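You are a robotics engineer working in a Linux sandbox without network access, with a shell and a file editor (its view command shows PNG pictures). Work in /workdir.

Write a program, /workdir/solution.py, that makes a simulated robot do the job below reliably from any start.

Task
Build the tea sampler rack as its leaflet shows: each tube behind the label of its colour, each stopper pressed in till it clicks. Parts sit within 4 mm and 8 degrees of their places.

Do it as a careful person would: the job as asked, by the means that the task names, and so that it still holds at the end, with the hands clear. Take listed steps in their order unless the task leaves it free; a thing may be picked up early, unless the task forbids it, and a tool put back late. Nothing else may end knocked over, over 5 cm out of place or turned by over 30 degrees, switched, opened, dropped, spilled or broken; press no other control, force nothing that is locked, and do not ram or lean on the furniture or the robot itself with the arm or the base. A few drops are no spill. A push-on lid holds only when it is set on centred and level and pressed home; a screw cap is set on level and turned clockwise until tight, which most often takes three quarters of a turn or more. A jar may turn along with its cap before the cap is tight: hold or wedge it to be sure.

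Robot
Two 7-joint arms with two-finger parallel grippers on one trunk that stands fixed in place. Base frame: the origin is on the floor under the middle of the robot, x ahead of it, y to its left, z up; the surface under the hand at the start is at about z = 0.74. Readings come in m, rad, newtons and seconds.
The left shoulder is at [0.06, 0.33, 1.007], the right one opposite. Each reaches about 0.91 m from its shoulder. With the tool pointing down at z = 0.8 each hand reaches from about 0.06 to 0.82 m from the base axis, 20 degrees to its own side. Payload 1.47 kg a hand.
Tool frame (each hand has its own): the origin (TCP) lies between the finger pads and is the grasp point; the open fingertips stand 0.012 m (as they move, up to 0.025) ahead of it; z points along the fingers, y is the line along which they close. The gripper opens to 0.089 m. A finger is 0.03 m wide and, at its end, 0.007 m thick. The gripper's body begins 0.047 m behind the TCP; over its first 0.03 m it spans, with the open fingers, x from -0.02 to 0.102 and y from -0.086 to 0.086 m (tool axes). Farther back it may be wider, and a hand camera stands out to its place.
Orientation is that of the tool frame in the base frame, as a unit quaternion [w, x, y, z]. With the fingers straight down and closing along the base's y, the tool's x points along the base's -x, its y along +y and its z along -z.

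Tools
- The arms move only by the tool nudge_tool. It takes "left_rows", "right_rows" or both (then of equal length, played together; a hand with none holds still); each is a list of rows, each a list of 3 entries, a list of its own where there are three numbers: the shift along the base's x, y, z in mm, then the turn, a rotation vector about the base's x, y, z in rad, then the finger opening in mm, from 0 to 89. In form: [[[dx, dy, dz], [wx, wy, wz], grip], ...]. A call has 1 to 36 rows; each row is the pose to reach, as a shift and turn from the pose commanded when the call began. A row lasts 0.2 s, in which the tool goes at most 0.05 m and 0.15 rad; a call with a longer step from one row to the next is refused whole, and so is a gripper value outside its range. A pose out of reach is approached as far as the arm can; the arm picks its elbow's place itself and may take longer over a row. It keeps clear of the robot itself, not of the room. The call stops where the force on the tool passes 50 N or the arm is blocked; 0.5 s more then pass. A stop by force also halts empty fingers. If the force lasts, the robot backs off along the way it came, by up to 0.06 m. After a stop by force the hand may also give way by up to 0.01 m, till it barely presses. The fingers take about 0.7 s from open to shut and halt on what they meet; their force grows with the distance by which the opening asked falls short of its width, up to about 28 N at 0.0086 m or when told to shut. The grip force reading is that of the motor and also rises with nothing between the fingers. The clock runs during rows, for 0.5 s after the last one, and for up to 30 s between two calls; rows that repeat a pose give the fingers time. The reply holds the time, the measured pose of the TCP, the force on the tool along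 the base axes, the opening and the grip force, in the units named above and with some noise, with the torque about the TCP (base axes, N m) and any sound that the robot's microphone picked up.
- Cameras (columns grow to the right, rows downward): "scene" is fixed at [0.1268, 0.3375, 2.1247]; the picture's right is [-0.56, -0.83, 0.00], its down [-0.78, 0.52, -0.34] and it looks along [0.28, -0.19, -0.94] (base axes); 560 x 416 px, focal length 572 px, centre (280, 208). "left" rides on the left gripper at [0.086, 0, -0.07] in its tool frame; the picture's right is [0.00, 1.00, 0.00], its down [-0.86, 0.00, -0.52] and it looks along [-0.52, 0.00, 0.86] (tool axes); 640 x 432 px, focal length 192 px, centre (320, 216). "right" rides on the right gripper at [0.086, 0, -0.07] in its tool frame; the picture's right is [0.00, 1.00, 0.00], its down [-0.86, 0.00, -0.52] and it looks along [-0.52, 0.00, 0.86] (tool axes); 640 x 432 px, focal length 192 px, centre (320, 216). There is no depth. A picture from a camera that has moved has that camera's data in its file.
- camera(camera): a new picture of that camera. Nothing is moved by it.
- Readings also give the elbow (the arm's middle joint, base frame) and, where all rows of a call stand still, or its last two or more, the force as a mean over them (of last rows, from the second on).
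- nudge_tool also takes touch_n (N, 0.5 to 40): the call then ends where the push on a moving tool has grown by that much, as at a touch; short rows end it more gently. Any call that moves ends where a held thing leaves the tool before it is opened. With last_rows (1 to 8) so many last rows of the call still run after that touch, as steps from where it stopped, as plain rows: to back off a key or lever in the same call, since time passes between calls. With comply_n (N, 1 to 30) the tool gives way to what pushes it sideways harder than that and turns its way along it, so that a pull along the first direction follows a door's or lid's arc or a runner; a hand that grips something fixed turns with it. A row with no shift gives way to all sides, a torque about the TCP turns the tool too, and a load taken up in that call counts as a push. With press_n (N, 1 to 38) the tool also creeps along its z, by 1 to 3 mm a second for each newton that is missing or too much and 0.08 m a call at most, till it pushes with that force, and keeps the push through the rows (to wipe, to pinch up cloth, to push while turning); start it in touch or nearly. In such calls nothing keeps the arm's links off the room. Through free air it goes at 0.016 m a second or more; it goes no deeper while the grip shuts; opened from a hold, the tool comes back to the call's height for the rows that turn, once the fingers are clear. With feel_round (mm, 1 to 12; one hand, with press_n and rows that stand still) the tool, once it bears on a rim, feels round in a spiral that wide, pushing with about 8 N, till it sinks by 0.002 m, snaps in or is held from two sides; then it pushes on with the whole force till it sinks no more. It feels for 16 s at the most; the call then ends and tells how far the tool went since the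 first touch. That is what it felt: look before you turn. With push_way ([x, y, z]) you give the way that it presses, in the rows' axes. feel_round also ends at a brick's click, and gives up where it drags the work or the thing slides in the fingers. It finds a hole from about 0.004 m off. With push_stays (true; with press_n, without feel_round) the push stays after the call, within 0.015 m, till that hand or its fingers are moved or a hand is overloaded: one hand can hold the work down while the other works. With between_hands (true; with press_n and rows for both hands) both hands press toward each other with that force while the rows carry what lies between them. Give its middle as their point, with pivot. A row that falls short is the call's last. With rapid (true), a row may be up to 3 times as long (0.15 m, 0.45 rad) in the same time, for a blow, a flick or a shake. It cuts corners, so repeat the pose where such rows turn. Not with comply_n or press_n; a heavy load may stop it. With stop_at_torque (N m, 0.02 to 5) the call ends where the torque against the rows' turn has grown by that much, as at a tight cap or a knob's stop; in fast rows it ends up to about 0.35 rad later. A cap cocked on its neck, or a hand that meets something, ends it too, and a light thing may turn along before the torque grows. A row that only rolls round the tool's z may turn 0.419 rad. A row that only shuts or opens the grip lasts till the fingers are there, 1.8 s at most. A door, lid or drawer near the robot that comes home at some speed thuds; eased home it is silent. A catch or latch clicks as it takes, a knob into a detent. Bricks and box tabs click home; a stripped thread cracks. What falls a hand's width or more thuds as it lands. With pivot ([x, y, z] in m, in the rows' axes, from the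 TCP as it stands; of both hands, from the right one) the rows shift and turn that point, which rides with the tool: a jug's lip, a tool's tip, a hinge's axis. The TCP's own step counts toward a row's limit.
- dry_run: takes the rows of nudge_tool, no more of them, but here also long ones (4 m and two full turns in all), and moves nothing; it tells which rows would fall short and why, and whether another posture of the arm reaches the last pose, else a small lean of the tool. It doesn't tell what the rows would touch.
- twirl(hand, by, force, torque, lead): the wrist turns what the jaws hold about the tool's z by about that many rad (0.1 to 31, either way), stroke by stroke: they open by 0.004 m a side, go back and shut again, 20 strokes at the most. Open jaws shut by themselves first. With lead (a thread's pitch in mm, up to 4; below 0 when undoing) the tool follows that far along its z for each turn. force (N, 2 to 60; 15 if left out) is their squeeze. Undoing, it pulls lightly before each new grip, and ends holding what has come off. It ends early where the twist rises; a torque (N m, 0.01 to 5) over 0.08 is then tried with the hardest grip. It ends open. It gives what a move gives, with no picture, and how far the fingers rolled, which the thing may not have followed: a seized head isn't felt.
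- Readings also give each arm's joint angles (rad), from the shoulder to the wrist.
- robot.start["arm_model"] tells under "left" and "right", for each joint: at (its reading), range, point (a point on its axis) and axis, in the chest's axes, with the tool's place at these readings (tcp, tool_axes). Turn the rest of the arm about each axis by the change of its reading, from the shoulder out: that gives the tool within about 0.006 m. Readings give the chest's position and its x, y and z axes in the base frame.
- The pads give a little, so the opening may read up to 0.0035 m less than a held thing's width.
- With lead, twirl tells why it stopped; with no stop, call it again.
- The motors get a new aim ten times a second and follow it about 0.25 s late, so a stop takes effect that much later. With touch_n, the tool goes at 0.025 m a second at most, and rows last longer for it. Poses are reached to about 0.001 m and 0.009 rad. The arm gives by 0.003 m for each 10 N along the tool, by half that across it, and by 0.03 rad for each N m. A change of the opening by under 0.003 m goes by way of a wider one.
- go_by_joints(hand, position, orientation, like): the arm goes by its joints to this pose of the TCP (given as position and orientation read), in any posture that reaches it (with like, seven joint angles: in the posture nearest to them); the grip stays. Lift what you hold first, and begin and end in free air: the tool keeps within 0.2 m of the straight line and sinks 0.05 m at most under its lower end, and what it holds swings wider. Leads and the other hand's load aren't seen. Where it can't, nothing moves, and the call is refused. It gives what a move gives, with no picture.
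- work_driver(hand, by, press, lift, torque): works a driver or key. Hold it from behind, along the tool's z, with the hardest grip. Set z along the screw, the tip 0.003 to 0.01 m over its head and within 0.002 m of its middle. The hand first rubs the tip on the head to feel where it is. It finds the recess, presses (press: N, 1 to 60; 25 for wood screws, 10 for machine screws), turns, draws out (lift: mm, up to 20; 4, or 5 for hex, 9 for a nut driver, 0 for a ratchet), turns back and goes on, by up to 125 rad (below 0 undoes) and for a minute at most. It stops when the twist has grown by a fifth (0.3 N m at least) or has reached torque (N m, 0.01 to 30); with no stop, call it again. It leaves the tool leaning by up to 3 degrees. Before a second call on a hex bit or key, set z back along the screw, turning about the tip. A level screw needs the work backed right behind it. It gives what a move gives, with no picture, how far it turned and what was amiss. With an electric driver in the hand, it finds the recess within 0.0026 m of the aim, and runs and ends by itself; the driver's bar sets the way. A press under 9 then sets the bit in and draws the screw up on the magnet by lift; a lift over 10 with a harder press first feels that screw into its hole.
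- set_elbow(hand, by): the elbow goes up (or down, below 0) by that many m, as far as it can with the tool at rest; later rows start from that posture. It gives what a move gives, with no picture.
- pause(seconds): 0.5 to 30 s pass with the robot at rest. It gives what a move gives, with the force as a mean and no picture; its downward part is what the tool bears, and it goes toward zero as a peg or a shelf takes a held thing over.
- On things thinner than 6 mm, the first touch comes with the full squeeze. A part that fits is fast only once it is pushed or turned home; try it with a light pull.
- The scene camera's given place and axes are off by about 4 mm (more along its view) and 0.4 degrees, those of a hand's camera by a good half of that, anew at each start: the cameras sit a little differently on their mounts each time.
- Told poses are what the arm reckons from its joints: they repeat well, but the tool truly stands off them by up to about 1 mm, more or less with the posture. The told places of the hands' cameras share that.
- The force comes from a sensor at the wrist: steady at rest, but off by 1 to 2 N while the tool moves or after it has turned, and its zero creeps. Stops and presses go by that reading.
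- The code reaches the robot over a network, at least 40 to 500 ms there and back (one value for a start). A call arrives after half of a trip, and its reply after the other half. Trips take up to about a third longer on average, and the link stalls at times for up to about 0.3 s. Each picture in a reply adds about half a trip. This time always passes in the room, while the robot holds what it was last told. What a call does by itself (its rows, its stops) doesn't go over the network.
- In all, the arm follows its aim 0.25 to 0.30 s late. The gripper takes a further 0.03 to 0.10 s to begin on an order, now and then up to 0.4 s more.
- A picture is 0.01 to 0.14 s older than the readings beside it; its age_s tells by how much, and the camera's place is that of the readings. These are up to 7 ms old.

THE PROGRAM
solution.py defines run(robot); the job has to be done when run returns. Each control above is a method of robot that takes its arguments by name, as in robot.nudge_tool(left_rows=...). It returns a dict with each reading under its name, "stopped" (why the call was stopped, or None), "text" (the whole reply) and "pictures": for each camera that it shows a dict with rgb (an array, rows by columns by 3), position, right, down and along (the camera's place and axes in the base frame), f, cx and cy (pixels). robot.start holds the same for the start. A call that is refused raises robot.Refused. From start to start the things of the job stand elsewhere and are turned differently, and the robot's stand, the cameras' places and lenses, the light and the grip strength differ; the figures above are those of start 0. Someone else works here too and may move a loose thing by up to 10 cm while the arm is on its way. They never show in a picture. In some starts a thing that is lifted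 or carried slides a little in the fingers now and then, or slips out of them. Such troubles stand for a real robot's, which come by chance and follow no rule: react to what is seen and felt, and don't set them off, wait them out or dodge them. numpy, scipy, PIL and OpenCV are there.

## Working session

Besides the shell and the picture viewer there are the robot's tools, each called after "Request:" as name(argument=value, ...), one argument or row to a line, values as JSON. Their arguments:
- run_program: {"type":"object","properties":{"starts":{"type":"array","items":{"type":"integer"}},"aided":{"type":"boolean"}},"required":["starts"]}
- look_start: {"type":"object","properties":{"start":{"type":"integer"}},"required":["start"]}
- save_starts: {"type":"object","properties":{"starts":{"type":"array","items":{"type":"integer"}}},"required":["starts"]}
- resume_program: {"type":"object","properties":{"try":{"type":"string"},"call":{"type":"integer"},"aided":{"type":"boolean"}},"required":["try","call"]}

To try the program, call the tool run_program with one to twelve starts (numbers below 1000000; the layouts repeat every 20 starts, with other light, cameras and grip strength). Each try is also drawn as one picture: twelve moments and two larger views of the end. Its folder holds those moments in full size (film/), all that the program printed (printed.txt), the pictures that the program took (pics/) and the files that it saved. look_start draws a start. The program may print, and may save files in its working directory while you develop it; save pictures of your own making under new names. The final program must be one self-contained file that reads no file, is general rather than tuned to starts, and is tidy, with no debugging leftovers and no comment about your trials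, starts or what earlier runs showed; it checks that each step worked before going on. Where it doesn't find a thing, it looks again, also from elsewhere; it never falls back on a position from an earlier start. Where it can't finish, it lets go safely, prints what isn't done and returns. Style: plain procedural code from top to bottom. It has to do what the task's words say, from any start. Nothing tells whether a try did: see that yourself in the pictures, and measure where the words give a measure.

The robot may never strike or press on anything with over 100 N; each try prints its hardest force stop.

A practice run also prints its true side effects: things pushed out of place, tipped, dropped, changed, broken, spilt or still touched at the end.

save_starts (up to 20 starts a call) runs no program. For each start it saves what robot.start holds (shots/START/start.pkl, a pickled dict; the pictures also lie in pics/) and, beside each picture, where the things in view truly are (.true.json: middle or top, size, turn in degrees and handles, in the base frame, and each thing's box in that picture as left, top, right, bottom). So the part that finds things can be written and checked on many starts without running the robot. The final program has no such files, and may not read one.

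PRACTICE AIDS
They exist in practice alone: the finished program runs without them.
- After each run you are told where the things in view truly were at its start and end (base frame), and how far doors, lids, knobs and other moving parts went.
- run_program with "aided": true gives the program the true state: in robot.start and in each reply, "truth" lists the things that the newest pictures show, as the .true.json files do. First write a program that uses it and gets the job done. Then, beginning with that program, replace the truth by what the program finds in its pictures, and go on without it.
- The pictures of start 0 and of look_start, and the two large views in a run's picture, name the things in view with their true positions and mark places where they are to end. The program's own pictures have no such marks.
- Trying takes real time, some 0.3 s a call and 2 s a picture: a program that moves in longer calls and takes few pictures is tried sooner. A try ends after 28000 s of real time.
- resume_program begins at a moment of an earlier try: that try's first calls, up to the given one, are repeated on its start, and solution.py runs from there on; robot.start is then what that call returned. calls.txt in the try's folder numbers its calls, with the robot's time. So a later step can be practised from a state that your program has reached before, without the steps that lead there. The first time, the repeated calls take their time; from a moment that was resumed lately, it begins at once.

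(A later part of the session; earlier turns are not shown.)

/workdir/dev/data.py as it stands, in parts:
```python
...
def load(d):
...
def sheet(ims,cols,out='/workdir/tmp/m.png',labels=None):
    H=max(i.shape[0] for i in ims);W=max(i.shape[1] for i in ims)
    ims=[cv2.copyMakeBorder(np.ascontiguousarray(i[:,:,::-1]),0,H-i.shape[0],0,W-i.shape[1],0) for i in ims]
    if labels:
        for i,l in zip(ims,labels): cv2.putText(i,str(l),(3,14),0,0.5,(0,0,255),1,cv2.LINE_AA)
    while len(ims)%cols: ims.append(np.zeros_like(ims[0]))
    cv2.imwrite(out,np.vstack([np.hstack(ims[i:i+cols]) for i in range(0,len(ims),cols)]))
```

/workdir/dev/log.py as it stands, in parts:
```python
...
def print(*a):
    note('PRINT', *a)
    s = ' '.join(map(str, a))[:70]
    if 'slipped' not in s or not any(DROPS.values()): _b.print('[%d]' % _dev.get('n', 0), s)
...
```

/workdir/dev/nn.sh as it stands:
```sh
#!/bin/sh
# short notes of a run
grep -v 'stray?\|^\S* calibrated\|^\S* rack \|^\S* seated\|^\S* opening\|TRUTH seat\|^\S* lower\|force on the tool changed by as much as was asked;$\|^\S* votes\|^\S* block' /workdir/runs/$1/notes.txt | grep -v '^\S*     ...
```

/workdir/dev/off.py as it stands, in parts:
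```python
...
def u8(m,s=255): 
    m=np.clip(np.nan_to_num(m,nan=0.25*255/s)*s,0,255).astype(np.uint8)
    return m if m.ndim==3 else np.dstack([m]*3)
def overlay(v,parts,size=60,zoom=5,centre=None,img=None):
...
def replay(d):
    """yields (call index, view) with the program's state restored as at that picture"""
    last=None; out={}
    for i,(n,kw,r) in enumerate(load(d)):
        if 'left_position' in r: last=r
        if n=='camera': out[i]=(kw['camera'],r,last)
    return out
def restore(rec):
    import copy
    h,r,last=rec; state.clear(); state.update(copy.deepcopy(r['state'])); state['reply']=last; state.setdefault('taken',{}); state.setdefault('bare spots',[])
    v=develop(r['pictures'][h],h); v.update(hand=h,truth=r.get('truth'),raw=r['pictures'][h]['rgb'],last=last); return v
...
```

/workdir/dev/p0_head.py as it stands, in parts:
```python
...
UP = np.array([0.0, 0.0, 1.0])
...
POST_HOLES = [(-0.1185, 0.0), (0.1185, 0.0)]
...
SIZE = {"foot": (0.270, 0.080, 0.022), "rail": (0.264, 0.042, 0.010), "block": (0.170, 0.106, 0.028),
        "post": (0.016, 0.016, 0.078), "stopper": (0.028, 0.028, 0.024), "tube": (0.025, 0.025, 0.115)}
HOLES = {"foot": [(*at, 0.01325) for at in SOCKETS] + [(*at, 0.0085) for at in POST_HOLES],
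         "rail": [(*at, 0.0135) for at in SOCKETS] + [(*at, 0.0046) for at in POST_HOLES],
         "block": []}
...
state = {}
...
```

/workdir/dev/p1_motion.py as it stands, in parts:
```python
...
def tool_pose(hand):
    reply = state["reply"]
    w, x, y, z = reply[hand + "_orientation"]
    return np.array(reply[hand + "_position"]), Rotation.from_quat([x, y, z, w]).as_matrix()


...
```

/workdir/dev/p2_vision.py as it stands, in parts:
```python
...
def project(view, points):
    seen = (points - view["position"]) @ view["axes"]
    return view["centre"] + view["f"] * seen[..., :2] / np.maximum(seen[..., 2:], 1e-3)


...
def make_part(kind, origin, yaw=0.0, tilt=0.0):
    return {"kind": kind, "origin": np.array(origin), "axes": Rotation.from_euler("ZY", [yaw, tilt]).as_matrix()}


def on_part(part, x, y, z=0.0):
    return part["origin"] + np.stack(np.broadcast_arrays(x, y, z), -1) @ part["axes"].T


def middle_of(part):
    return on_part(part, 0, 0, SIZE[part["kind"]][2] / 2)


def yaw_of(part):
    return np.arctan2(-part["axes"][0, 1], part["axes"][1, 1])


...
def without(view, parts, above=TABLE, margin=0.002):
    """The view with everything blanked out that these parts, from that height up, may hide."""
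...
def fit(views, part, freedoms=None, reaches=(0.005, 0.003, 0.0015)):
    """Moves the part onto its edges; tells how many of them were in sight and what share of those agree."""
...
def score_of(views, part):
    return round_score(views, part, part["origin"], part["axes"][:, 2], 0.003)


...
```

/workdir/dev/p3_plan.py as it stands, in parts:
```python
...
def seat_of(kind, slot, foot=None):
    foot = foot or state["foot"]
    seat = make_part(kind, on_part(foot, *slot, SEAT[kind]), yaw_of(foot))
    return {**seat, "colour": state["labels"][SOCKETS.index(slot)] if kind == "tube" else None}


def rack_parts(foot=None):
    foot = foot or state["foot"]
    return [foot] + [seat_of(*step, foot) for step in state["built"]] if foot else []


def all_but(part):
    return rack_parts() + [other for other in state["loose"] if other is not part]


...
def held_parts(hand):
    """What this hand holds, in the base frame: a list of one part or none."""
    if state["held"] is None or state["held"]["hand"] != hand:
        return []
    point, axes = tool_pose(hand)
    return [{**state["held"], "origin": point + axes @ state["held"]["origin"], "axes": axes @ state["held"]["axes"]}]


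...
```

```bash
cd /workdir/dev && cat off.py && cat calls.py show.py t25.py t29.py ed.py && grep -h -E '^\[[0-9]+\] rail ' ../runs/01[2-7]_*/notes.txt | awk '{print}' | sed -E 's/^\[[0-9]+\] //' | sort -t'a' -k4 | awk '{for(i=1;i<=NF;i++) if($i=="agree") print $(i+1), $0}' | sort -n | head -40
```

```text
import sys, numpy as np, cv2, pickle
from data import *
src=''.join(open('/workdir/dev/'+f).read() for f in ('p0_head.py','p1_motion.py','p2_vision.py','p3_plan.py','p4_task.py'))
exec(compile(src,'sol','exec'),globals())
RUNS=['005_start%d'%i for i in (7,11,18,5,19,8)]
def reset():
    state.clear(); state.update(correction={h:np.zeros(6) for h in SIDE},white={})
def views(d):
    reset(); out=[]
    for i,h,pic,last,truth in shots(d):
        state['reply']=last
        v=develop(pic,h); v['hand']=h; v['truth']=truth; v['raw']=pic['rgb']; v['last']=last; out.append(v)
    return out
def u8(m,s=255): 
    m=np.clip(np.nan_to_num(m,nan=0.25*255/s)*s,0,255).astype(np.uint8)
    return m if m.ndim==3 else np.dstack([m]*3)
def overlay(v,parts,size=60,zoom=5,centre=None,img=None):
    c=project(v,on_part(parts[0],0,0,SIZE[parts[0]['kind']][2]/2)) if centre is None else np.array(centre)
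    M=np.array([[zoom,0,zoom*(size/2-c[0])],[0,zoom,zoom*(size/2-c[1])]],float)
    im=cv2.warpAffine(np.clip(v['raw']*1.4,0,255).astype(np.uint8) if img is None else img,M,(size*zoom,size*zoom),flags=cv2.INTER_CUBIC)
    for p in parts:
        P,N=outline(v,p)
        for q in project(v,P[~np.isnan(N[:,0])]): cv2.circle(im,tuple(np.round(M@[*q,1]).astype(int)),1,(0,255,0),-1)
        if 1:
            for q in find_edges(v,p,0.0015)[1]: cv2.circle(im,tuple(np.round(M@[*q,1]).astype(int)),1,(0,0,255),-1)
    return im
def tp(t,kind):
    c=np.array(t['centre']); return make_part(kind,[c[0],c[1],t['foot_top_z'][0]],np.radians(t['yaw']))
def calibrated(d):
    vs=views(d); foot=fit(vs[:2],scan_for_slab(vs[:2],'foot')[0])
    for h,ix in (('left',[0,2,3,4]),('right',[1,10,11,12])):
        calibrate(h,[vs[i] for i in ix],foot)
    for v in vs: place_camera(v,state['correction'][v['hand']])
    return vs
def replay(d):
    """yields (call index, view) with the program's state restored as at that picture"""
    last=None; out={}
    for i,(n,kw,r) in enumerate(load(d)):
        if 'left_position' in r: last=r
        if n=='camera': out[i]=(kw['camera'],r,last)
    return out
def restore(rec):
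    import copy
    h,r,last=rec; state.clear(); state.update(copy.deepcopy(r['state'])); state['reply']=last; state.setdefault('taken',{}); state.setdefault('bare spots',[])
    v=develop(r['pictures'][h],h); v.update(hand=h,truth=r.get('truth'),raw=r['pictures'][h]['rgb'],last=last); return v
def note(*a): print(*a)
_dev={}
import sys
from data import *
d,a,b=sys.argv[1],int(sys.argv[2]),int(sys.argv[3])
L=load(d)
for i in range(a,min(b+1,len(L))):
    n,kw,r=L[i]
    if n=='camera': print(i,'camera',kw['camera']); continue
    h=kw.get('hand') or ('left' if 'left_rows' in kw else 'right'); rows=kw.get(h+'_rows',[])
    print(i,n,h,len(rows),[np.round(x,2).tolist() for x in rows[-1]] if rows else '',{k:v for k,v in kw.items() if 'rows' not in k and k!='hand'},'->',r.get(h+'_position'),r.get(h+'_force'),r.get(h+'_opening'),r.get(h+'_joint angles') if len(sys.argv)>4 else '',[(k[:50],str(v)[:70]) for k,v in r.items() if not k.startswith(('left_','right_','chest')) and k not in('text','pictures','truth','stopped')])
from off import *
ims=[];lab=[]
for a in sys.argv[1:]:
    d,ix=a.split(':'); R=replay(d)
    for i in ix.split(','):
        i=max(k for k in R if k<=int(i)); ims.append(np.clip(R[i][1]['pictures'][R[i][0]]['rgb']*1.15,0,255).astype(np.uint8)[:370]); lab.append(f'{d}:{i}')
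sheet(ims,2,labels=lab)
from off import *
d=sys.argv[1]; R=replay(d); ims=[]
for i in map(int,sys.argv[2].split(',')):
    v=restore(R[i]); P=tool_pose(v['hand'])[0]
    part=min([p for p in state['loose'] if p['kind']==sys.argv[3]],key=lambda p:np.linalg.norm(p['origin'][:2]-P[:2]))
    f=fit([v],part); print(i,f['agree'],score_of([v],f),state['white'])
    for ch in (None,'walnut','beech','mask'):
        ims.append(overlay(v,[f],size=110,zoom=3,img=None if ch is None else u8(v[ch])))
    c=project(v,middle_of(f)+[0,0,0.011]).astype(int); r,g,b=v['rgb'][c[1]-3:c[1]+4,c[0]-3:c[0]+4].reshape(-1,3).mean(0); print(r,g,b,'hue',(g-b)/(r-b),'warmth',(r-b)/(r+b+.1))
sheet(ims,4)
# refit stats for standing stoppers / posts under the hand, and for empty places
from off import *
import os,off
off.note=lambda *a:None
pos=[];neg=[];seat=[]
for d in sorted(os.listdir('/workdir/runs')):
    if int(d[:3]) not in (9,11,13,14) or not os.path.exists(f'/workdir/runs/{d}/log.pkl'): continue
    R=replay(d); seen=set()
    for i,rec in R.items():
        if 'state' not in rec[1] or not rec[1].get('truth') or len(rec[1]['state']['calibrated'])<2 or rec[1]['state']['held']: continue
        P=np.array(rec[2][rec[0]+'_position'])
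        ts=[t for t in rec[1]['truth'] if t['name'].split()[-1] in('stopper','post') and t['tilt']<2 and np.hypot(*(P-t['centre'])[:2])<0.007 and P[2]-t['centre'][2]<0.1]
        if not ts: continue
        t=ts[0]; k=t['name'].split()[-1]; key=(tuple(t['centre']),round(P[2],2))
        if key in seen: continue
        seen.add(key); v=restore(rec); part=make_part(k,np.array(t['centre'])-SIZE[k][2]/2*UP)
        if part['origin'][2]>0.745:
            f=refine(among_slabs([v]),part,(0.003,0.003,0.009)); seat.append((k,round(f['score'],2),round(1000*(f['origin']-part['origin'])[2],1),d,i)); continue
        v=without(v,[o for o in all_but(None) if o['kind'] in (k,'foot','block','tube') and np.linalg.norm(o['origin']-part['origin'])>0.02])
        f=fit([v],part); pos.append((k,round(float(score_of([v],f)),2),round(f['agree'],2),d,i))
        for s in ([.035,0,0],[-.035,0,0],[0,.04,0],[0,-.04,0]):
            g={**part,'origin':part['origin']+s}
            if min(np.hypot(*(g['origin']-u['centre'])[:2]) for u in rec[1]['truth'])<0.025: continue
            f=fit([v],g); neg.append((k,round(float(score_of([v],f)),2),round(f['agree'],2),f['sought'],d,i))
for k in ('stopper','post'):
    a=[p[1:] for p in pos if p[0]==k]; print(k,len(a),'low score',sorted(a)[:6],'\nlow agree',sorted(a,key=lambda x:x[1])[:4])
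    a=[p[1:] for p in neg if p[0]==k]; print(' neg',len(a),sorted(a)[-3:],sorted(a,key=lambda x:x[1])[-5:])
    a=[p[1:] for p in seat if p[0]==k]; print(' seat',len(a),sorted(a)[:5],sorted(a,key=lambda x:abs(x[1]))[-4:])
def sub(f, *pairs):
    p=open(f).read()
    for a,b in pairs:
        assert p.count(a)==1,(f,p.count(a),a)
        p=p.replace(a,b)
    open(f,'w').write(p)
def between(f,a,b,new):
    p=open(f).read(); i=p.index(a); j=p.index(b,i); open(f,'w').write(p[:i]+new+p[j:])
0.61 rail  [ 3.4 -2. ] agree 0.61 of 211 
0.93 rail  [-0.  -0.7] agree 0.93 of 200 
0.95 rail  [0.2 0.1] agree 0.95 of 238 
0.96 rail  [ 0.1 -0.1] agree 0.96 of 198 
0.96 rail  [ 0.1 -0.6] agree 0.96 of 200 
0.96 rail  [-0.  -0.4] agree 0.96 of 200 
0.96 rail  [0.3 0. ] agree 0.96 of 193 
0.97 rail  [-0.   0.1] agree 0.97 of 213 
0.97 rail  [-0.  -0.1] agree 0.97 of 200 
0.97 rail  [-0.1  0.5] agree 0.97 of 200 
0.97 rail  [-0.1 -0.5] agree 0.97 of 198 
0.97 rail  [-0.2  0.2] agree 0.97 of 208 
0.97 rail  [-0.2 -0.1] agree 0.97 of 215 
0.97 rail  [-0.3 -0.3] agree 0.97 of 204 
0.97 rail  [-0.4  0.4] agree 0.97 of 204 
0.98 rail  [-0.  -0.3] agree 0.98 of 200 
0.98 rail  [0.1 0.1] agree 0.98 of 200 
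0.98 rail  [0.3 0.1] agree 0.98 of 200 
0.99 rail  [ 0.  -0.4] agree 0.99 of 204 
0.99 rail  [ 0.2 -0.3] agree 0.99 of 203 
0.99 rail  [-0.  -0.1] agree 0.99 of 200 
0.99 rail  [-0.  -0.5] agree 0.99 of 204 
0.99 rail  [-0.2 -0.2] agree 0.99 of 238 
0.99 rail  [-0.3  0.2] agree 0.99 of 200 
0.99 rail  [-2.1  1.1] agree 0.99 of 250 
0.99 rail  [0.2 0.2] agree 0.99 of 250 
0.99 rail  [0.2 0.4] agree 0.99 of 204 
0.99 rail  [0.4 0.1] agree 0.99 of 198 
1.00 rail  [ 0.  -0.2] agree 1.00 of 202 
1.00 rail  [ 0.1 -0.1] agree 1.00 of 209 
1.00 rail  [ 0.2 -0.7] agree 1.00 of 205 
1.00 rail  [ 0.5 -0.4] agree 1.00 of 238 
1.00 rail  [ 0.8 -2.1] agree 1.00 of 238 
1.00 rail  [ 0.9 -0.1] agree 1.00 of 238 
1.00 rail  [ 1. -3.] agree 1.00 of 250 
1.00 rail  [ 2.2 -1.3] agree 1.00 of 238 
1.00 rail  [-0.   0.7] agree 1.00 of 250 
1.00 rail  [-0.  0.] agree 1.00 of 201 
1.00 rail  [-0.1  0.3] agree 1.00 of 238 
1.00 rail  [-0.1  0.5] agree 1.00 of 202 
```

```bash
cd /workdir/dev && cat > t31.py <<'EOF'
# rail refit: agreement of the true pose against poses shifted along the rail
from off import *
import os,off,pickle
off.note=lambda *a:None
cases=[]
for d in sorted(os.listdir('/workdir/runs')):
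    if int(d[:3])<12 or not os.path.exists(f'/workdir/runs/{d}/log.pkl'): continue
    R=replay(d); n=0
    for i,rec in R.items():
        if 'state' not in rec[1] or not rec[1].get('truth') or len(rec[1]['state']['calibrated'])<2 or rec[1]['state']['held']: continue
        P=np.array(rec[2][rec[0]+'_position'])
        ts=[t for t in rec[1]['truth'] if t['name'].split()[-1]=='rail' and t['tilt']<2 and t['centre'][2]<0.75 and np.hypot(*(P-t['centre'])[:2])<0.007 and P[2]-t['centre'][2]<0.12]
        if not ts: continue
        cases.append((d,i,rec,ts[0])); n+=1
        if n==2: break
pickle.dump(cases,open('rail.pkl','wb')); print(len(cases))
EOF
time python3 t31.py; python3 show.py 017_start120:102,104,108,114
```

```text
57
real	0m24.678s
user	0m23.237s
sys	0m1.224s
```

View /workdir/tmp/m.png

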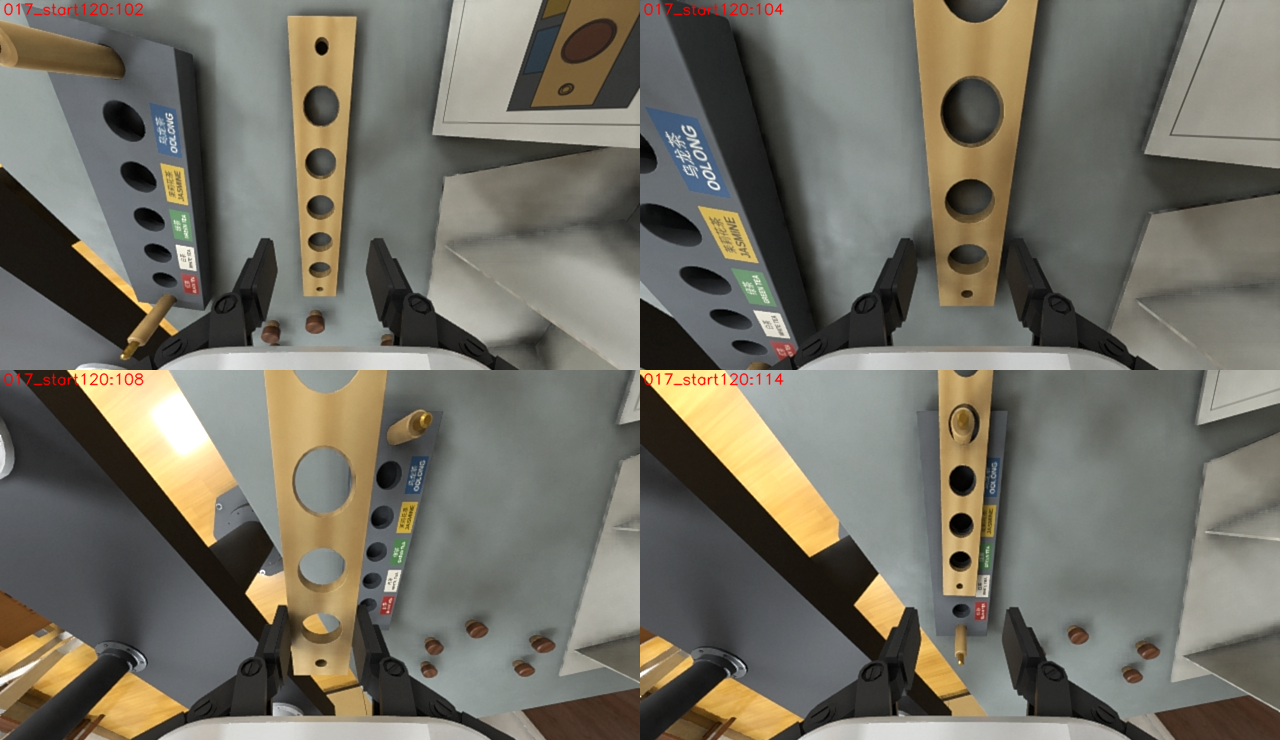

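```bash
cd /workdir/dev && cat > t32.py <<'EOF'
from off import *
import off,pickle
off.note=lambda *a:None
rows=[]
for d,i,rec,t in pickle.load(open('rail.pkl','rb')):
    v=restore(rec); part=make_part('rail',np.array(t['centre'])-0.005*UP,np.radians(t['yaw']))
    v=without(v,[o for o in all_but(None) if o['kind'] in ('foot','block','tube')])
    a=[fit([v],{**part,'origin':on_part(part,s,0)}) for s in (0,-.084,-.042,-.02,.02,.042,.084)]
    rows.append([f['agree'] for f in a]+[tool_pose(v['hand'])[0][2]])
rows=np.array(rows)
for sel in (rows[:,-1]>0.8,rows[:,-1]<0.8): print(sel.sum(),rows[sel].min(0).round(2),rows[sel].max(0).round(2))
EOF
python3 t32.py; grep -h 'TRUTH held' ../runs/01[1-7]_*/notes.txt | python3 -c "
import sys,re
import numpy as np
D={}
for l in sys.stdin:
    m=re.search(r'held (\w+) \[(.*?)\] tilt (\d+) thought (\d+)',l)
    if m: D.setdefault(m[1],[]).append([float(x) for x in m[2].split()]+[int(m[3]),int(m[4])])
for k,a in D.items():
    a=np.array(a); b=a[a[:,4]<2]; print(k,len(b)); 
    e=np.abs(b[:,:3]).max(1); o=np.argsort(-e)[:8]; print(b[o].tolist())
"
```

```text
30 [0.98 0.57 0.7  0.5  0.51 0.71 0.58 0.83] [1.   0.82 0.85 0.66 0.62 0.86 0.82 0.84]
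27 [0.96 0.85 0.86 0.56 0.55 0.86 0.84 0.77] [1.   0.95 0.91 0.69 0.68 0.91 0.96 0.77]
post 80
[[-2.3, 0.2, 5.4, 5.0, 1.0], [-1.0, 0.7, 4.5, 5.0, 1.0], [-0.6, 0.3, 3.1, 4.0, 0.0], [2.8, -0.2, 0.2, 0.0, 0.0], [0.5, -0.1, 2.7, 6.0, 0.0], [2.7, 0.2, -0.0, 0.0, 0.0], [2.6, 0.3, 0.3, 0.0, 0.0], [2.6, 0.4, 0.0, 0.0, 0.0]]
rail 31
[[85.1, -0.0, 0.7, 0.0, 0.0], [-1.4, -0.4, 5.4, 0.0, 0.0], [0.9, 0.8, 3.9, 0.0, 0.0], [2.3, -0.3, 0.5, 0.0, 0.0], [2.1, 1.1, -0.2, 0.0, 0.0], [1.9, -1.3, 0.2, 0.0, 0.0], [-1.1, -0.1, -0.5, 0.0, 0.0], [1.1, -0.5, -0.7, 0.0, 0.0]]
tube 119
[[0.0, 0.3, 2.6, 0.0, 0.0], [0.0, 0.0, 2.5, 0.0, 0.0], [-0.5, -0.5, 2.1, 0.0, 0.0], [-1.7, -0.2, 1.1, 0.0, 0.0], [-1.6, -0.7, 0.3, 0.0, 0.0], [1.5, -0.2, 0.2, 0.0, 0.0], [-1.5, 0.4, -0.1, 0.0, 0.0], [-1.5, 0.5, 0.2, 1.0, 0.0]]
stopper 112
[[2.6, 0.7, 0.4, 16.0, 0.0], [2.5, -0.0, 1.4, 25.0, 0.0], [2.3, -0.1, 0.9, 20.0, 0.0], [2.0, -0.9, 0.6, 0.0, 0.0], [2.0, -0.1, -0.1, 2.0, 0.0], [1.8, -0.4, 0.5, 0.0, 1.0], [-1.8, -0.3, -1.1, 0.0, 0.0], [1.8, -0.5, -0.3, 0.0, 0.0]]
```

```bash
cd /workdir/dev && cat data.py | head -40; grep -h 'Trouble' ../runs/01[2-7]_*/notes.txt | sed -E 's/^\[[0-9]+\] //' | cut -c1-90 | sort | uniq -c | sort -rn; grep 'search' ../runs/01[0-7]_*/notes.txt | cut -c1-140 | head -40; grep '\] block' ../runs/01[0-7]_*/notes.txt | awk '{for(i=1;i<=NF;i++) if($i=="agree") print $(i+1), $0}' | sort -n | head -12
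```

```text
import pickle, cv2, numpy as np, glob
def load(d):
    out=[]
    with open(f'/workdir/runs/{d}/log.pkl','rb') as f:
        while True:
            try: n,kw,r=pickle.load(f)
            except Exception: break
            for c,p in r['pictures'].items(): p['rgb']=cv2.imdecode(p['rgb'],cv2.IMREAD_UNCHANGED)
            out.append((n,kw,r))
    return out
def shots(d):
    """(index, hand, picture, last move reply, truth)"""
    res=[];last=None
    for i,(n,kw,r) in enumerate(load(d)):
        if 'left_position' in r: last=r
        if n=='camera': res.append((i,kw['camera'],r['pictures'][kw['camera']],last,r.get('truth')))
    return res
def sheet(ims,cols,out='/workdir/tmp/m.png',labels=None):
    H=max(i.shape[0] for i in ims);W=max(i.shape[1] for i in ims)
    ims=[cv2.copyMakeBorder(np.ascontiguousarray(i[:,:,::-1]),0,H-i.shape[0],0,W-i.shape[1],0) for i in ims]
    if labels:
        for i,l in zip(ims,labels): cv2.putText(i,str(l),(3,14),0,0.5,(0,0,255),1,cv2.LINE_AA)
    while len(ims)%cols: ims.append(np.zeros_like(ims[0]))
    cv2.imwrite(out,np.vstack([np.hstack(ims[i:i+cols]) for i in range(0,len(ims),cols)]))
     33 PRINT Trouble: there is no post where one seemed to be.
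     27 PRINT Trouble: the post slipped out of the fingers.
     21 PRINT Trouble: there is no tube where one seemed to be.
     15 PRINT Trouble: no loose post is to be seen.
     14 PRINT Trouble: the stopper is not between the fingers.
     11 PRINT Trouble: the stopper slipped out of the fingers.
     11 PRINT Trouble: the right hand was stopped: stopped in row 11 (right hand): the force on th
     10 PRINT Trouble: the tube slipped out of the fingers.
     10 PRINT Trouble: the right hand was stopped: stopped in row 6 (right hand): the arm was bloc
     10 PRINT Trouble: no loose tube is to be seen.
      9 PRINT Trouble: the post is not where it was.
      8 PRINT Trouble: the right hand was stopped: stopped in row 7 (right hand): the arm was bloc
      6 PRINT Trouble: the right hand fell short of its goal (out of reach).
      4 PRINT Trouble: the rail slipped out of the fingers.
      3 PRINT Trouble: the stopper is not where it was.
      2 PRINT Trouble: the right hand was stopped: DEV DROP.
      2 PRINT Trouble: the post is not between the fingers.
      2 PRINT Trouble: the left hand fell short of its goal (out of reach).
      1 PRINT Trouble: the tube is not where it was.
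      1 PRINT Trouble: the right hand was stopped: stopped in row 17 (right hand): the force on th
      1 PRINT Trouble: the right hand fell short of its goal (stopped in row 17 (right hand): the 
      1 PRINT Trouble: the right hand fell short of its goal (stopped in row 14 (right hand): the 
      1 PRINT Trouble: the rail needs a closer look.
      1 PRINT Trouble: the post does not sit in its place.
      1 PRINT Trouble: the left hand was stopped: stopped in row 9 (left hand): the force on the t
      1 PRINT Trouble: the left hand was stopped: stopped in row 4 (left hand): the force on the t
      1 PRINT Trouble: the left hand was stopped: stopped in row 11 (left hand): the force on the 
      1 PRINT Trouble: no hand gets at the post.
../runs/014_start16/notes.txt:[448] stopper search [-0.2 -1. ] agree 0.93 of 61 score 0.34
../runs/015_start101/notes.txt:[175] stopper search [ 18.1 -24. ] agree 0.86 of 63 score 0.91
../runs/015_start106/notes.txt:[150] stopper search [-76.7  12.1] agree 0.95 of 57 score 0.96
../runs/016_start114/notes.txt:[364] stopper search [-59.4 -75.8] agree 0.93 of 59 score 0.89
0.93 ../runs/015_start108/notes.txt:[80] block [-0.  0.] agree 0.93 of 59
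0.95 ../runs/014_start9/notes.txt:[90] block [0.2 0.6] agree 0.95 of 57
0.96 ../runs/011_start9/notes.txt:[84] block [-0.3  0.1] agree 0.96 of 56
0.96 ../runs/014_start3/notes.txt:[197] block [-0.6 -0.2] agree 0.96 of 57
0.96 ../runs/015_start103/notes.txt:[126] block [0.2 0. ] agree 0.96 of 95
0.97 ../runs/015_start103/notes.txt:[94] block [ 0.2 -0.3] agree 0.97 of 71
0.97 ../runs/015_start108/notes.txt:[78] block [-2.6 -1.6] agree 0.97 of 61
0.97 ../runs/017_start118/notes.txt:[194] block [ 0.2 -0.5] agree 0.97 of 72
0.97 ../runs/017_start118/notes.txt:[196] block [0.4 0.3] agree 0.97 of 70
0.97 ../runs/017_start119/notes.txt:[137] block [ 0.3 -0.2] agree 0.97 of 72
0.97 ../runs/017_start124/notes.txt:[144] block [-0.2  0.2] agree 0.97 of 72
0.98 ../runs/011_start1/notes.txt:[81] block [0.1 0.5] agree 0.98 of 56
```

```bash
cd /workdir/dev && for k in foot rail; do grep -H "\] rack $k" ../runs/01[4-7]_*/notes.txt | grep -v start120 | awk '{for(i=1;i<=NF;i++) if($i=="agree") print $(i+1), $0}' | sort -n | cut -c1-120 | head -14; echo; done; ./nn.sh 017_start115 200 | sed -n 1,40p
```

```text
0.75 ../runs/017_start117/notes.txt:[68] rack foot [0.7 0.6] -0.02 deg agree 0.75 of 368 1
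0.92 ../runs/014_start16/notes.txt:[34] rack foot [0.9 0.1] -0.05 deg agree 0.92 of 111
0.95 ../runs/014_start3/notes.txt:[75] rack foot [ 0.1 -0.2] 0.01 deg agree 0.95 of 372
0.97 ../runs/014_start9/notes.txt:[43] rack foot [ 0.9 -0.3] -0.03 deg agree 0.97 of 117
0.98 ../runs/015_start105/notes.txt:[50] rack foot [1.6 0.1] -0.05 deg agree 0.98 of 117 1
0.98 ../runs/017_start124/notes.txt:[103] rack foot [-1.3 -1.1] -0.32 deg agree 0.98 of 111 1
0.99 ../runs/014_start3/notes.txt:[168] rack foot [0.4 0.8] -0.00 deg agree 0.99 of 111
0.99 ../runs/015_start100/notes.txt:[35] rack foot [0.1 0.5] -0.03 deg agree 0.99 of 110 1
0.99 ../runs/015_start106/notes.txt:[35] rack foot [-0.7 -0.3] -0.04 deg agree 0.99 of 120 1
0.99 ../runs/015_start108/notes.txt:[35] rack foot [-0.5 -0.6] 0.02 deg agree 0.99 of 119 1
0.99 ../runs/015_start109/notes.txt:[35] rack foot [0.1 0.2] -0.02 deg agree 0.99 of 120 1
0.99 ../runs/016_start113/notes.txt:[50] rack foot [0.3 1.6] -0.01 deg agree 0.99 of 116 1
0.99 ../runs/016_start114/notes.txt:[35] rack foot [-0.2  0.3] -0.19 deg agree 0.99 of 113 1
0.99 ../runs/017_start119/notes.txt:[94] rack foot [-0.4  0.1] 0.03 deg agree 0.99 of 115 1

0.32 ../runs/014_start16/notes.txt:[480] rack rail [-4.   1.1] -0.22 deg agree 0.32 of 119
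0.37 ../runs/014_start16/notes.txt:[458] rack rail [-1.  7.] 0.69 deg agree 0.37 of 170
0.39 ../runs/014_start16/notes.txt:[458] rack rail [ 0.8 -1.4] -1.49 deg agree 0.39 of 110
0.39 ../runs/014_start16/notes.txt:[458] rack rail [-0.9  4.7] -1.96 deg agree 0.39 of 154
0.40 ../runs/014_start16/notes.txt:[458] rack rail [0.6 1.3] -1.32 deg agree 0.40 of 132
0.48 ../runs/014_start16/notes.txt:[464] rack rail [ 0.9 -1.2] 0.08 deg agree 0.48 of 161
0.52 ../runs/014_start16/notes.txt:[458] rack rail [-3.1  4.5] -0.78 deg agree 0.52 of 133
0.52 ../runs/014_start16/notes.txt:[458] rack rail [0.5 0. ] -0.48 deg agree 0.52 of 136
0.54 ../runs/014_start16/notes.txt:[458] rack rail [1.8 0.2] -1.23 deg agree 0.54 of 120
0.56 ../runs/016_start111/notes.txt:[201] rack rail [-0.6  0.3] 0.16 deg agree 0.56 of 158 1
0.59 ../runs/017_start124/notes.txt:[249] rack rail [-1.4 -0.1] -0.31 deg agree 0.59 of 719 1
0.59 ../runs/017_start124/notes.txt:[309] rack rail [-1.4 -0. ] -0.30 deg agree 0.59 of 721 1
0.61 ../runs/014_start8/notes.txt:[168] rack rail [ 0.4 -0.4] 0.18 deg agree 0.61 of 180
0.61 ../runs/016_start112/notes.txt:[330] rack rail [-0.6 -0.1] -0.11 deg agree 0.61 of 176 1

[10] survey 
[23] == post (-0.1185, 0.0) t=54
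[26] post  [-0.2 -1.9] agree 1.00 of 95 score 0.96
[26] pick post right turn 1.49 lean 0.00 cost 0.02
[28] post  [ 0.  -0.3] agree 0.98 of 101 score 1.00
[30] DEV DROP post None row 2 of 14
[31]    t=74.7 heard=None stopped=DEV DROP
[31] PRINT Trouble: the post slipped out of the fingers.
[42] survey  [('post', None, [0.366, -0.182], 0.89, 'S')]
[49] TRUTH [('ck post', [0.384, -0.147, 0.748], 90)]
[52] stray score 0.93
[52] pick post right turn 2.58 lean -0.45 cost 2.55
[54] stray score 0.99
[56] set down post [0.468 0.14  0.788] turn 2.95 lean 1.12 cost 1.13
[57] PRINT Trouble: the right hand fell short of its goal (out of reach).
[58] set down post [0.46  0.148 0.788] turn 3.49 lean 1.12 cost 1.13
[59] PRINT Trouble: the right hand fell short of its goal (out of reach).
[59] set down post [0.5   0.097 0.788] turn 2.34 lean 1.12 cost 1.68
[63] TRUTH held post [ 0.8 -0.1 -0.3] tilt 1 thought 0
[76] survey  [('post', None, [0.501, 0.121], 0.94, 'S')]
[82] TRUTH [('ck post', [0.5, 0.12, 0.779], 0)]
[82] == post (-0.1185, 0.0) t=228
[87] post  [-0.1 -0.7] agree 1.00 of 95 score 1.00
[87] pick post right turn 1.43 lean 0.00 cost 0.31
[89] post  [ 0.3 -0.2] agree 0.96 of 101 score 1.00
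[94] TRUTH held post [ 1.6 -0.2 -0.1] tilt 0 thought 0
[94] place post right turn 1.44 cost 0.30
[99] == post (0.1185, 0.0) t=267
[103] post  [0.9 0.6] agree 0.99 of 95 score 0.82
[103] pick post left turn 1.54 lean 0.00 cost 0.27
[105] post  [0.1 0.2] agree 0.97 of 101 score 0.91
[110] TRUTH held post [ 0.3 -0.4  0.4] tilt 0 thought 0
[110] place post left turn 1.62 cost 0.01
[116] == rail (0.0, 0.0) t=303
[119] rail  [0.2 0.2] agree 0.99 of 250 
[119] pick rail left turn 1.92 lean 0.00 cost 3.85
[121] rail  [0.2 0.4] agree 0.99 of 204 
[125] TRUTH held rail [ 0.2 -0.3  0.2] tilt 0 thought 0
[126] place rail left turn 2.98 cost 0.31
[131] == tube (-0.084, 0.0) t=338
```

```bash
cd /workdir/dev && ./nn.sh 017_start116 200 | sed -n 1,36p; sed -n '/^\[5[0-9]\]/,/^\[9[0-9]\]/p' ../runs/017_start117/notes.txt | grep -v 'stray?' | cut -c1-170 | head -30
```

```text
[11] survey 
[24] == post (-0.1185, 0.0) t=47
[27] post  [ 5.4 -0.7] agree 1.00 of 95 score 0.85
[27] pick post right turn 1.41 lean 0.00 cost 0.01
[29] post  [ 0.5 -0.5] agree 0.89 of 101 score 0.97
[31] DEV DROP post None row 8 of 10
[32]    t=65.7 heard=None stopped=DEV DROP
[32] PRINT Trouble: the post slipped out of the fingers.
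[43] survey  [('post', None, [0.345, -0.054], 0.98, 'S')]
[50] TRUTH [('ck post', [0.368, -0.022, 0.77], 90)]
[53] stray score 0.75
[53] pick post right turn 2.99 lean -0.53 cost 3.91
[55] stray score 0.54
[57] set down post [0.49  0.142 0.786] turn 2.93 lean 1.15 cost 1.70
[58] PRINT Trouble: the right hand fell short of its goal (out of reach).
[58] set down post [0.462 0.19  0.786] turn 3.53 lean 1.15 cost 2.25
[59] PRINT Trouble: the right hand fell short of its goal (out of reach).
[59] set down post [0.462 0.19  0.786] turn 3.53 lean 1.15 cost 2.25
[60] PRINT Trouble: the right hand fell short of its goal (out of reach).
[60] set down post [0.462 0.19  0.786] turn 3.53 lean 1.15 cost 2.25
[61] PRINT Trouble: the right hand fell short of its goal (out of reach).
[61] set down post [ 0.45  -0.318  0.786] turn 2.13 lean 1.15 cost 2.47
[65] TRUTH held post [ 0.5 -0.1  2.7] tilt 6 thought 0
[78] survey  [('post', None, [0.463, -0.294], 1.0, 'S')]
[85] TRUTH [('ck post', [0.464, -0.294, 0.779], 0)]
[85] == post (-0.1185, 0.0) t=212
[88] post  [ 0.6 -0.4] agree 0.99 of 95 score 1.00
[88] pick post right turn 1.49 lean 0.00 cost 0.11
[90] post  [-0.2 -0.8] agree 0.91 of 101 score 1.00
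[95] TRUTH held post [ 1.2  0.2 -0.4] tilt 0 thought 0
[95] place post right turn 1.94 cost 0.11
[100] == post (0.1185, 0.0) t=243
[103] post  [ 0.9 -0.7] agree 0.98 of 95 score 0.98
[103] pick post right turn 1.50 lean 0.00 cost 0.12
[105] post  [ 0.1 -0.6] agree 0.79 of 101 score 0.96
[110] TRUTH held post [ 1.7  0.8 -0.2] tilt 0 thought 0
[50]    t=100.0 heard=None stopped=DEV DROP
[50] PRINT Trouble: the post slipped out of the fingers.
[68] rack foot [0.7 0.6] -0.02 deg agree 0.75 of 368 1
[68] seated post [-2.7  1.2 -6.9] score 0.03
[68] PRINT A post is not seen in its place.
[68] survey ['red', 'cream', 'green', 'yellow', 'blue'] [('bloc', '', [0.455, 0.339], 0.0, ''), ('tube', 'red', [0.475, 0.275], 0.74, ''), ('tube', 'cream', [0.424, 0.313
[74] TRUTH [('ck post', [0.348, -0.088, 0.787], 0), ('ck post', [0.376, 0.124, 0.77], 90)]
[74] PRINT Trouble: there is no post where one seemed to be.
[83] survey ['red', 'cream', 'green', 'yellow', 'blue'] [('bloc', '', [0.456, 0.338], 0.0, ''), ('tube', 'red', [0.476, 0.275], 0.78, ''), ('tube', 'cream', [0.424, 0.313
[89] TRUTH [('ck post', [0.376, 0.124, 0.77], 90)]
[92] stray score 0.76
```

```bash
cd /workdir/dev && python3 calls.py 017_start117 58 68 | cut -c1-200; python3 show.py 017_start117:63,65,67,68
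```

```text
58 nudge_tool left 10 [[140.0, -200.0, 0.0], [0.0, 0.0, -0.89], 88.8] {} -> [0.5005, 0.2195, 1.06] [0.2, -0.2, 0.2] 0.0888  [('t', '114.6'), ("left joints allow a turn about the tool's z of", '[0.524,
59 camera left
60 nudge_tool left 9 [[-200.0, -50.0, 0.0], [0.0, 0.0, -0.2], 88.8] {} -> [0.3, 0.1694, 1.0595] [-0.2, -0.1, 0.2] 0.0888  [('t', '117.1'), ("left joints allow a turn about the tool's z of", '[2.094, -
61 camera left
62 nudge_tool left 12 [[60.0, 250.0, 0.0], [-0.0, -0.0, 1.09], 88.8] {} -> [0.3597, 0.4199, 1.0599] [0.6, 0.3, 0.2] 0.0888  [('t', '122.3'), ("left joints allow a turn about the tool's z of", '[2.269,
63 nudge_tool right 17 [[3.14, 446.62, -140.0], [-0.0, -0.0, 1.36], 14.0] {} -> [0.3628, 0.0273, 0.9201] [0.0, -1.3, -1.4] 0.0141  [('t', '126.4'), ("right joints allow a turn about the tool's z of", 
64 camera right
65 nudge_tool right 11 [[-5.28, -39.65, 80.0], [0.0, 0.0, -0.95], 14.0] {} -> [0.3576, -0.0126, 1.0001] [0.2, -0.1, -0.4] 0.0141  [('t', '129.4'), ("right joints allow a turn about the tool's z of", '
66 camera right
67 nudge_tool right 12 [[-5.28, -39.65, -80.0], [0.0, -0.0, -1.16], 14.0] {} -> [0.3523, -0.0525, 0.9202] [0.2, 0.6, 1.2] 0.0141  [('t', '132.6'), ("right joints allow a turn about the tool's z of", '
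68 camera right
```

View /workdir/tmp/m.png

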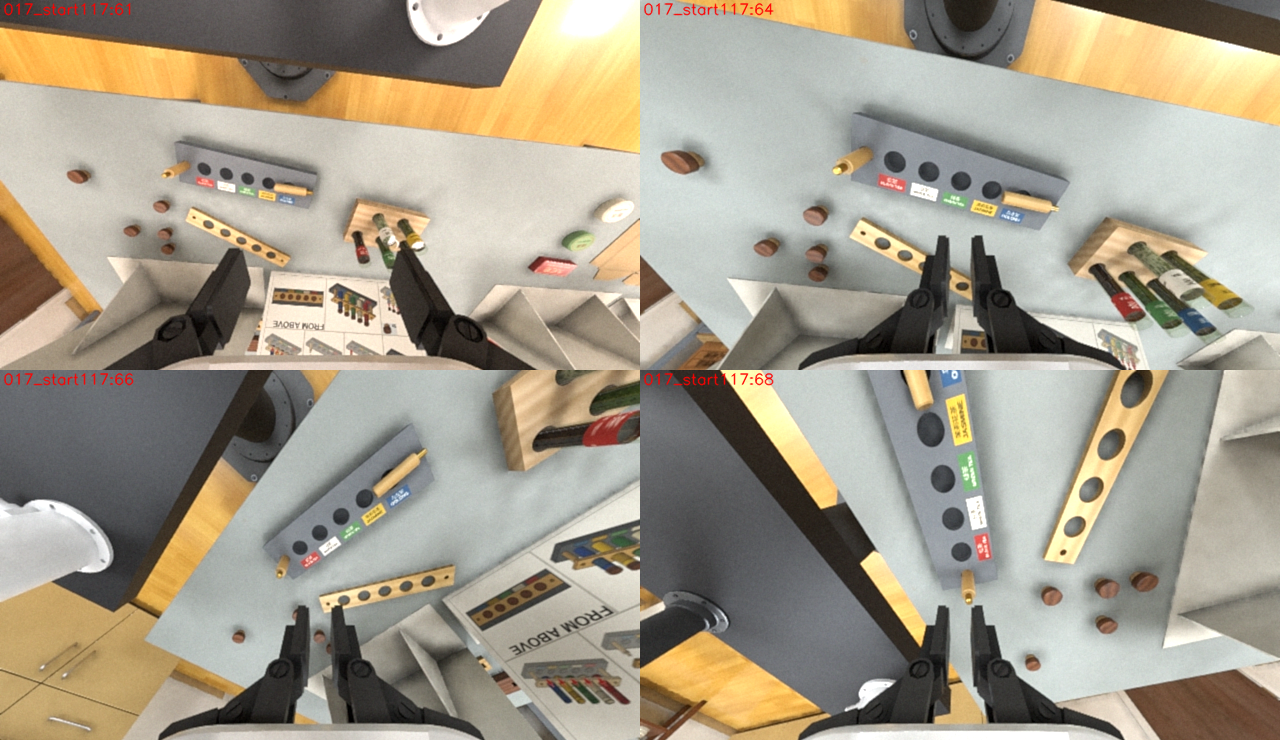

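```bash
cd /workdir/dev && cat > t33.py <<'EOF'
from off import *
d=sys.argv[1]; R=replay(d); ims=[]
for i in map(int,sys.argv[2].split(',')):
    v=restore(R[i]); part=seat_of('post',POST_HOLES[0])
    print(i,score_of([v],part),state['white'],state['correction'][v['hand']],state['built'],state['foot']['origin'],np.degrees(yaw_of(state['foot'])))
    for ch in (None,'walnut','beech','mask'):
        ims.append(overlay(v,[part],size=110,zoom=3,img=None if ch is None else u8(v[ch])))
    c=project(v,middle_of(part)).astype(int); r,g,b=v['rgb'][c[1]-2:c[1]+3,c[0]-2:c[0]+3].reshape(-1,3).mean(0); print(r,g,b,'tint',(1.04*g-b)/(r-b),'warmth',(r-b)/(r+b+.1), v['raw'][c[1],c[0]])
sheet(ims,4)
EOF
python3 t33.py 017_start117 64,66,68; grep -n 'seated post' ../runs/017_start117/notes.txt
```

```text
64 0.0 {'left': array([1.0324671, 1.       , 0.9340292], dtype=float32), 'right': array([0.96647155, 1.        , 0.9746017 ], dtype=float32)} [ 0.00051719 -0.00035501 -0.00548151 -0.00021642 -0.00182688 -0.00012189] [('post', (-0.1185, 0.0))] [ 0.35785856 -0.01303025  0.74      ] 82.41124094450566
0.9511795 0.9530804 0.9573877 tint -5.446993 warmth -0.0030908508 [165 169 167]
66 0.0 {'left': array([1.0324671, 1.       , 0.9340292], dtype=float32), 'right': array([0.96647155, 1.        , 0.9746017 ], dtype=float32)} [ 0.00051719 -0.00035501 -0.00548151 -0.00021642 -0.00182688 -0.00012189] [('post', (-0.1185, 0.0))] [ 0.35785856 -0.01303025  0.74      ] 82.41124094450566
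0.96230644 0.96674734 0.9754795 tint -2.272652 warmth -0.006464391 [153 159 157]
68 0.008827279093714972 {'left': array([1.0324671, 1.       , 0.9340292], dtype=float32), 'right': array([0.96647155, 1.        , 0.9746017 ], dtype=float32)} [ 0.00051719 -0.00035501 -0.00548151 -0.00021642 -0.00182688 -0.00012189] [('post', (-0.1185, 0.0))] [ 0.35785856 -0.01303025  0.74      ] 82.41124094450566
0.34933838 0.3424551 0.34011734 tint 1.7390589 warmth 0.011680258 [44 42 42]
20:[42] seated post [-0.1  0.9 -1.7] score 0.91
30:[68] seated post [-2.7  1.2 -6.9] score 0.03
86:[112] seated post [ 1.5  1.2 -0.4] score 1.00
105:[134] seated post [-0.9 -0.9 -4. ] score 0.92
```

View /workdir/tmp/m.png

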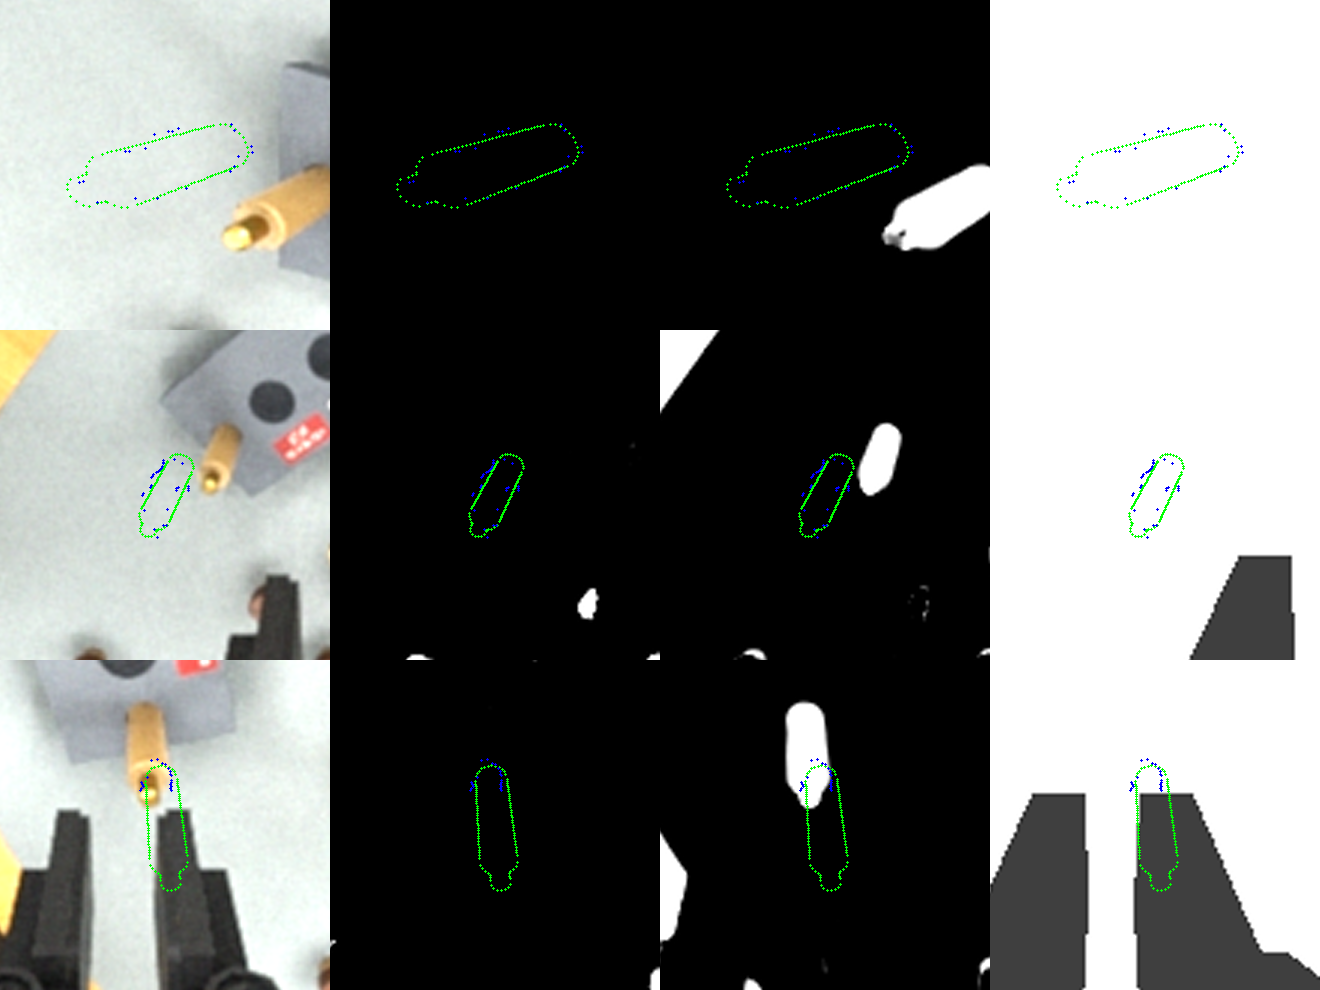

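```bash
cd /workdir/dev && cat > t34.py <<'EOF'
from off import *
ims=[]
for a in sys.argv[1:]:
    d,i=a.split(':'); v=restore(replay(d)[int(i)])
    v=without(v,held_parts(v['hand'])); guide=[p for p in rack_parts() if p['kind'] in HOLES][-1]
    v=without(v,rack_parts(),guide['origin'][2]+SIZE[guide['kind']][2]); f=fit([v],guide); print(f['agree'],f['sought'])
    img=(np.clip(v['raw']*1.2,0,255)*np.nan_to_num(v['mask'],nan=0.45)[...,None]).astype(np.uint8)
    ims.append(overlay(v,[f],size=330,zoom=2,centre=(320,200),img=img))
sheet(ims,2)
EOF
python3 t34.py 016_start111:201 016_start112:330; grep -H "\] rack rail" ../runs/01[5-7]_*/notes.txt | grep -v start120 | awk '{for(i=1;i<=NF;i++) if($i=="agree") print $(i+1)}' | sort -n | awk '{a[NR]=$1} END{print NR, a[1],a[3],a[5],a[10],a[20],a[50],a[int(NR/2)]}'
```

```text
0.7777777777777778 63
0.9387755102040817 49
277 0.56 0.59 0.62 0.66 0.70 0.80 0.93
```

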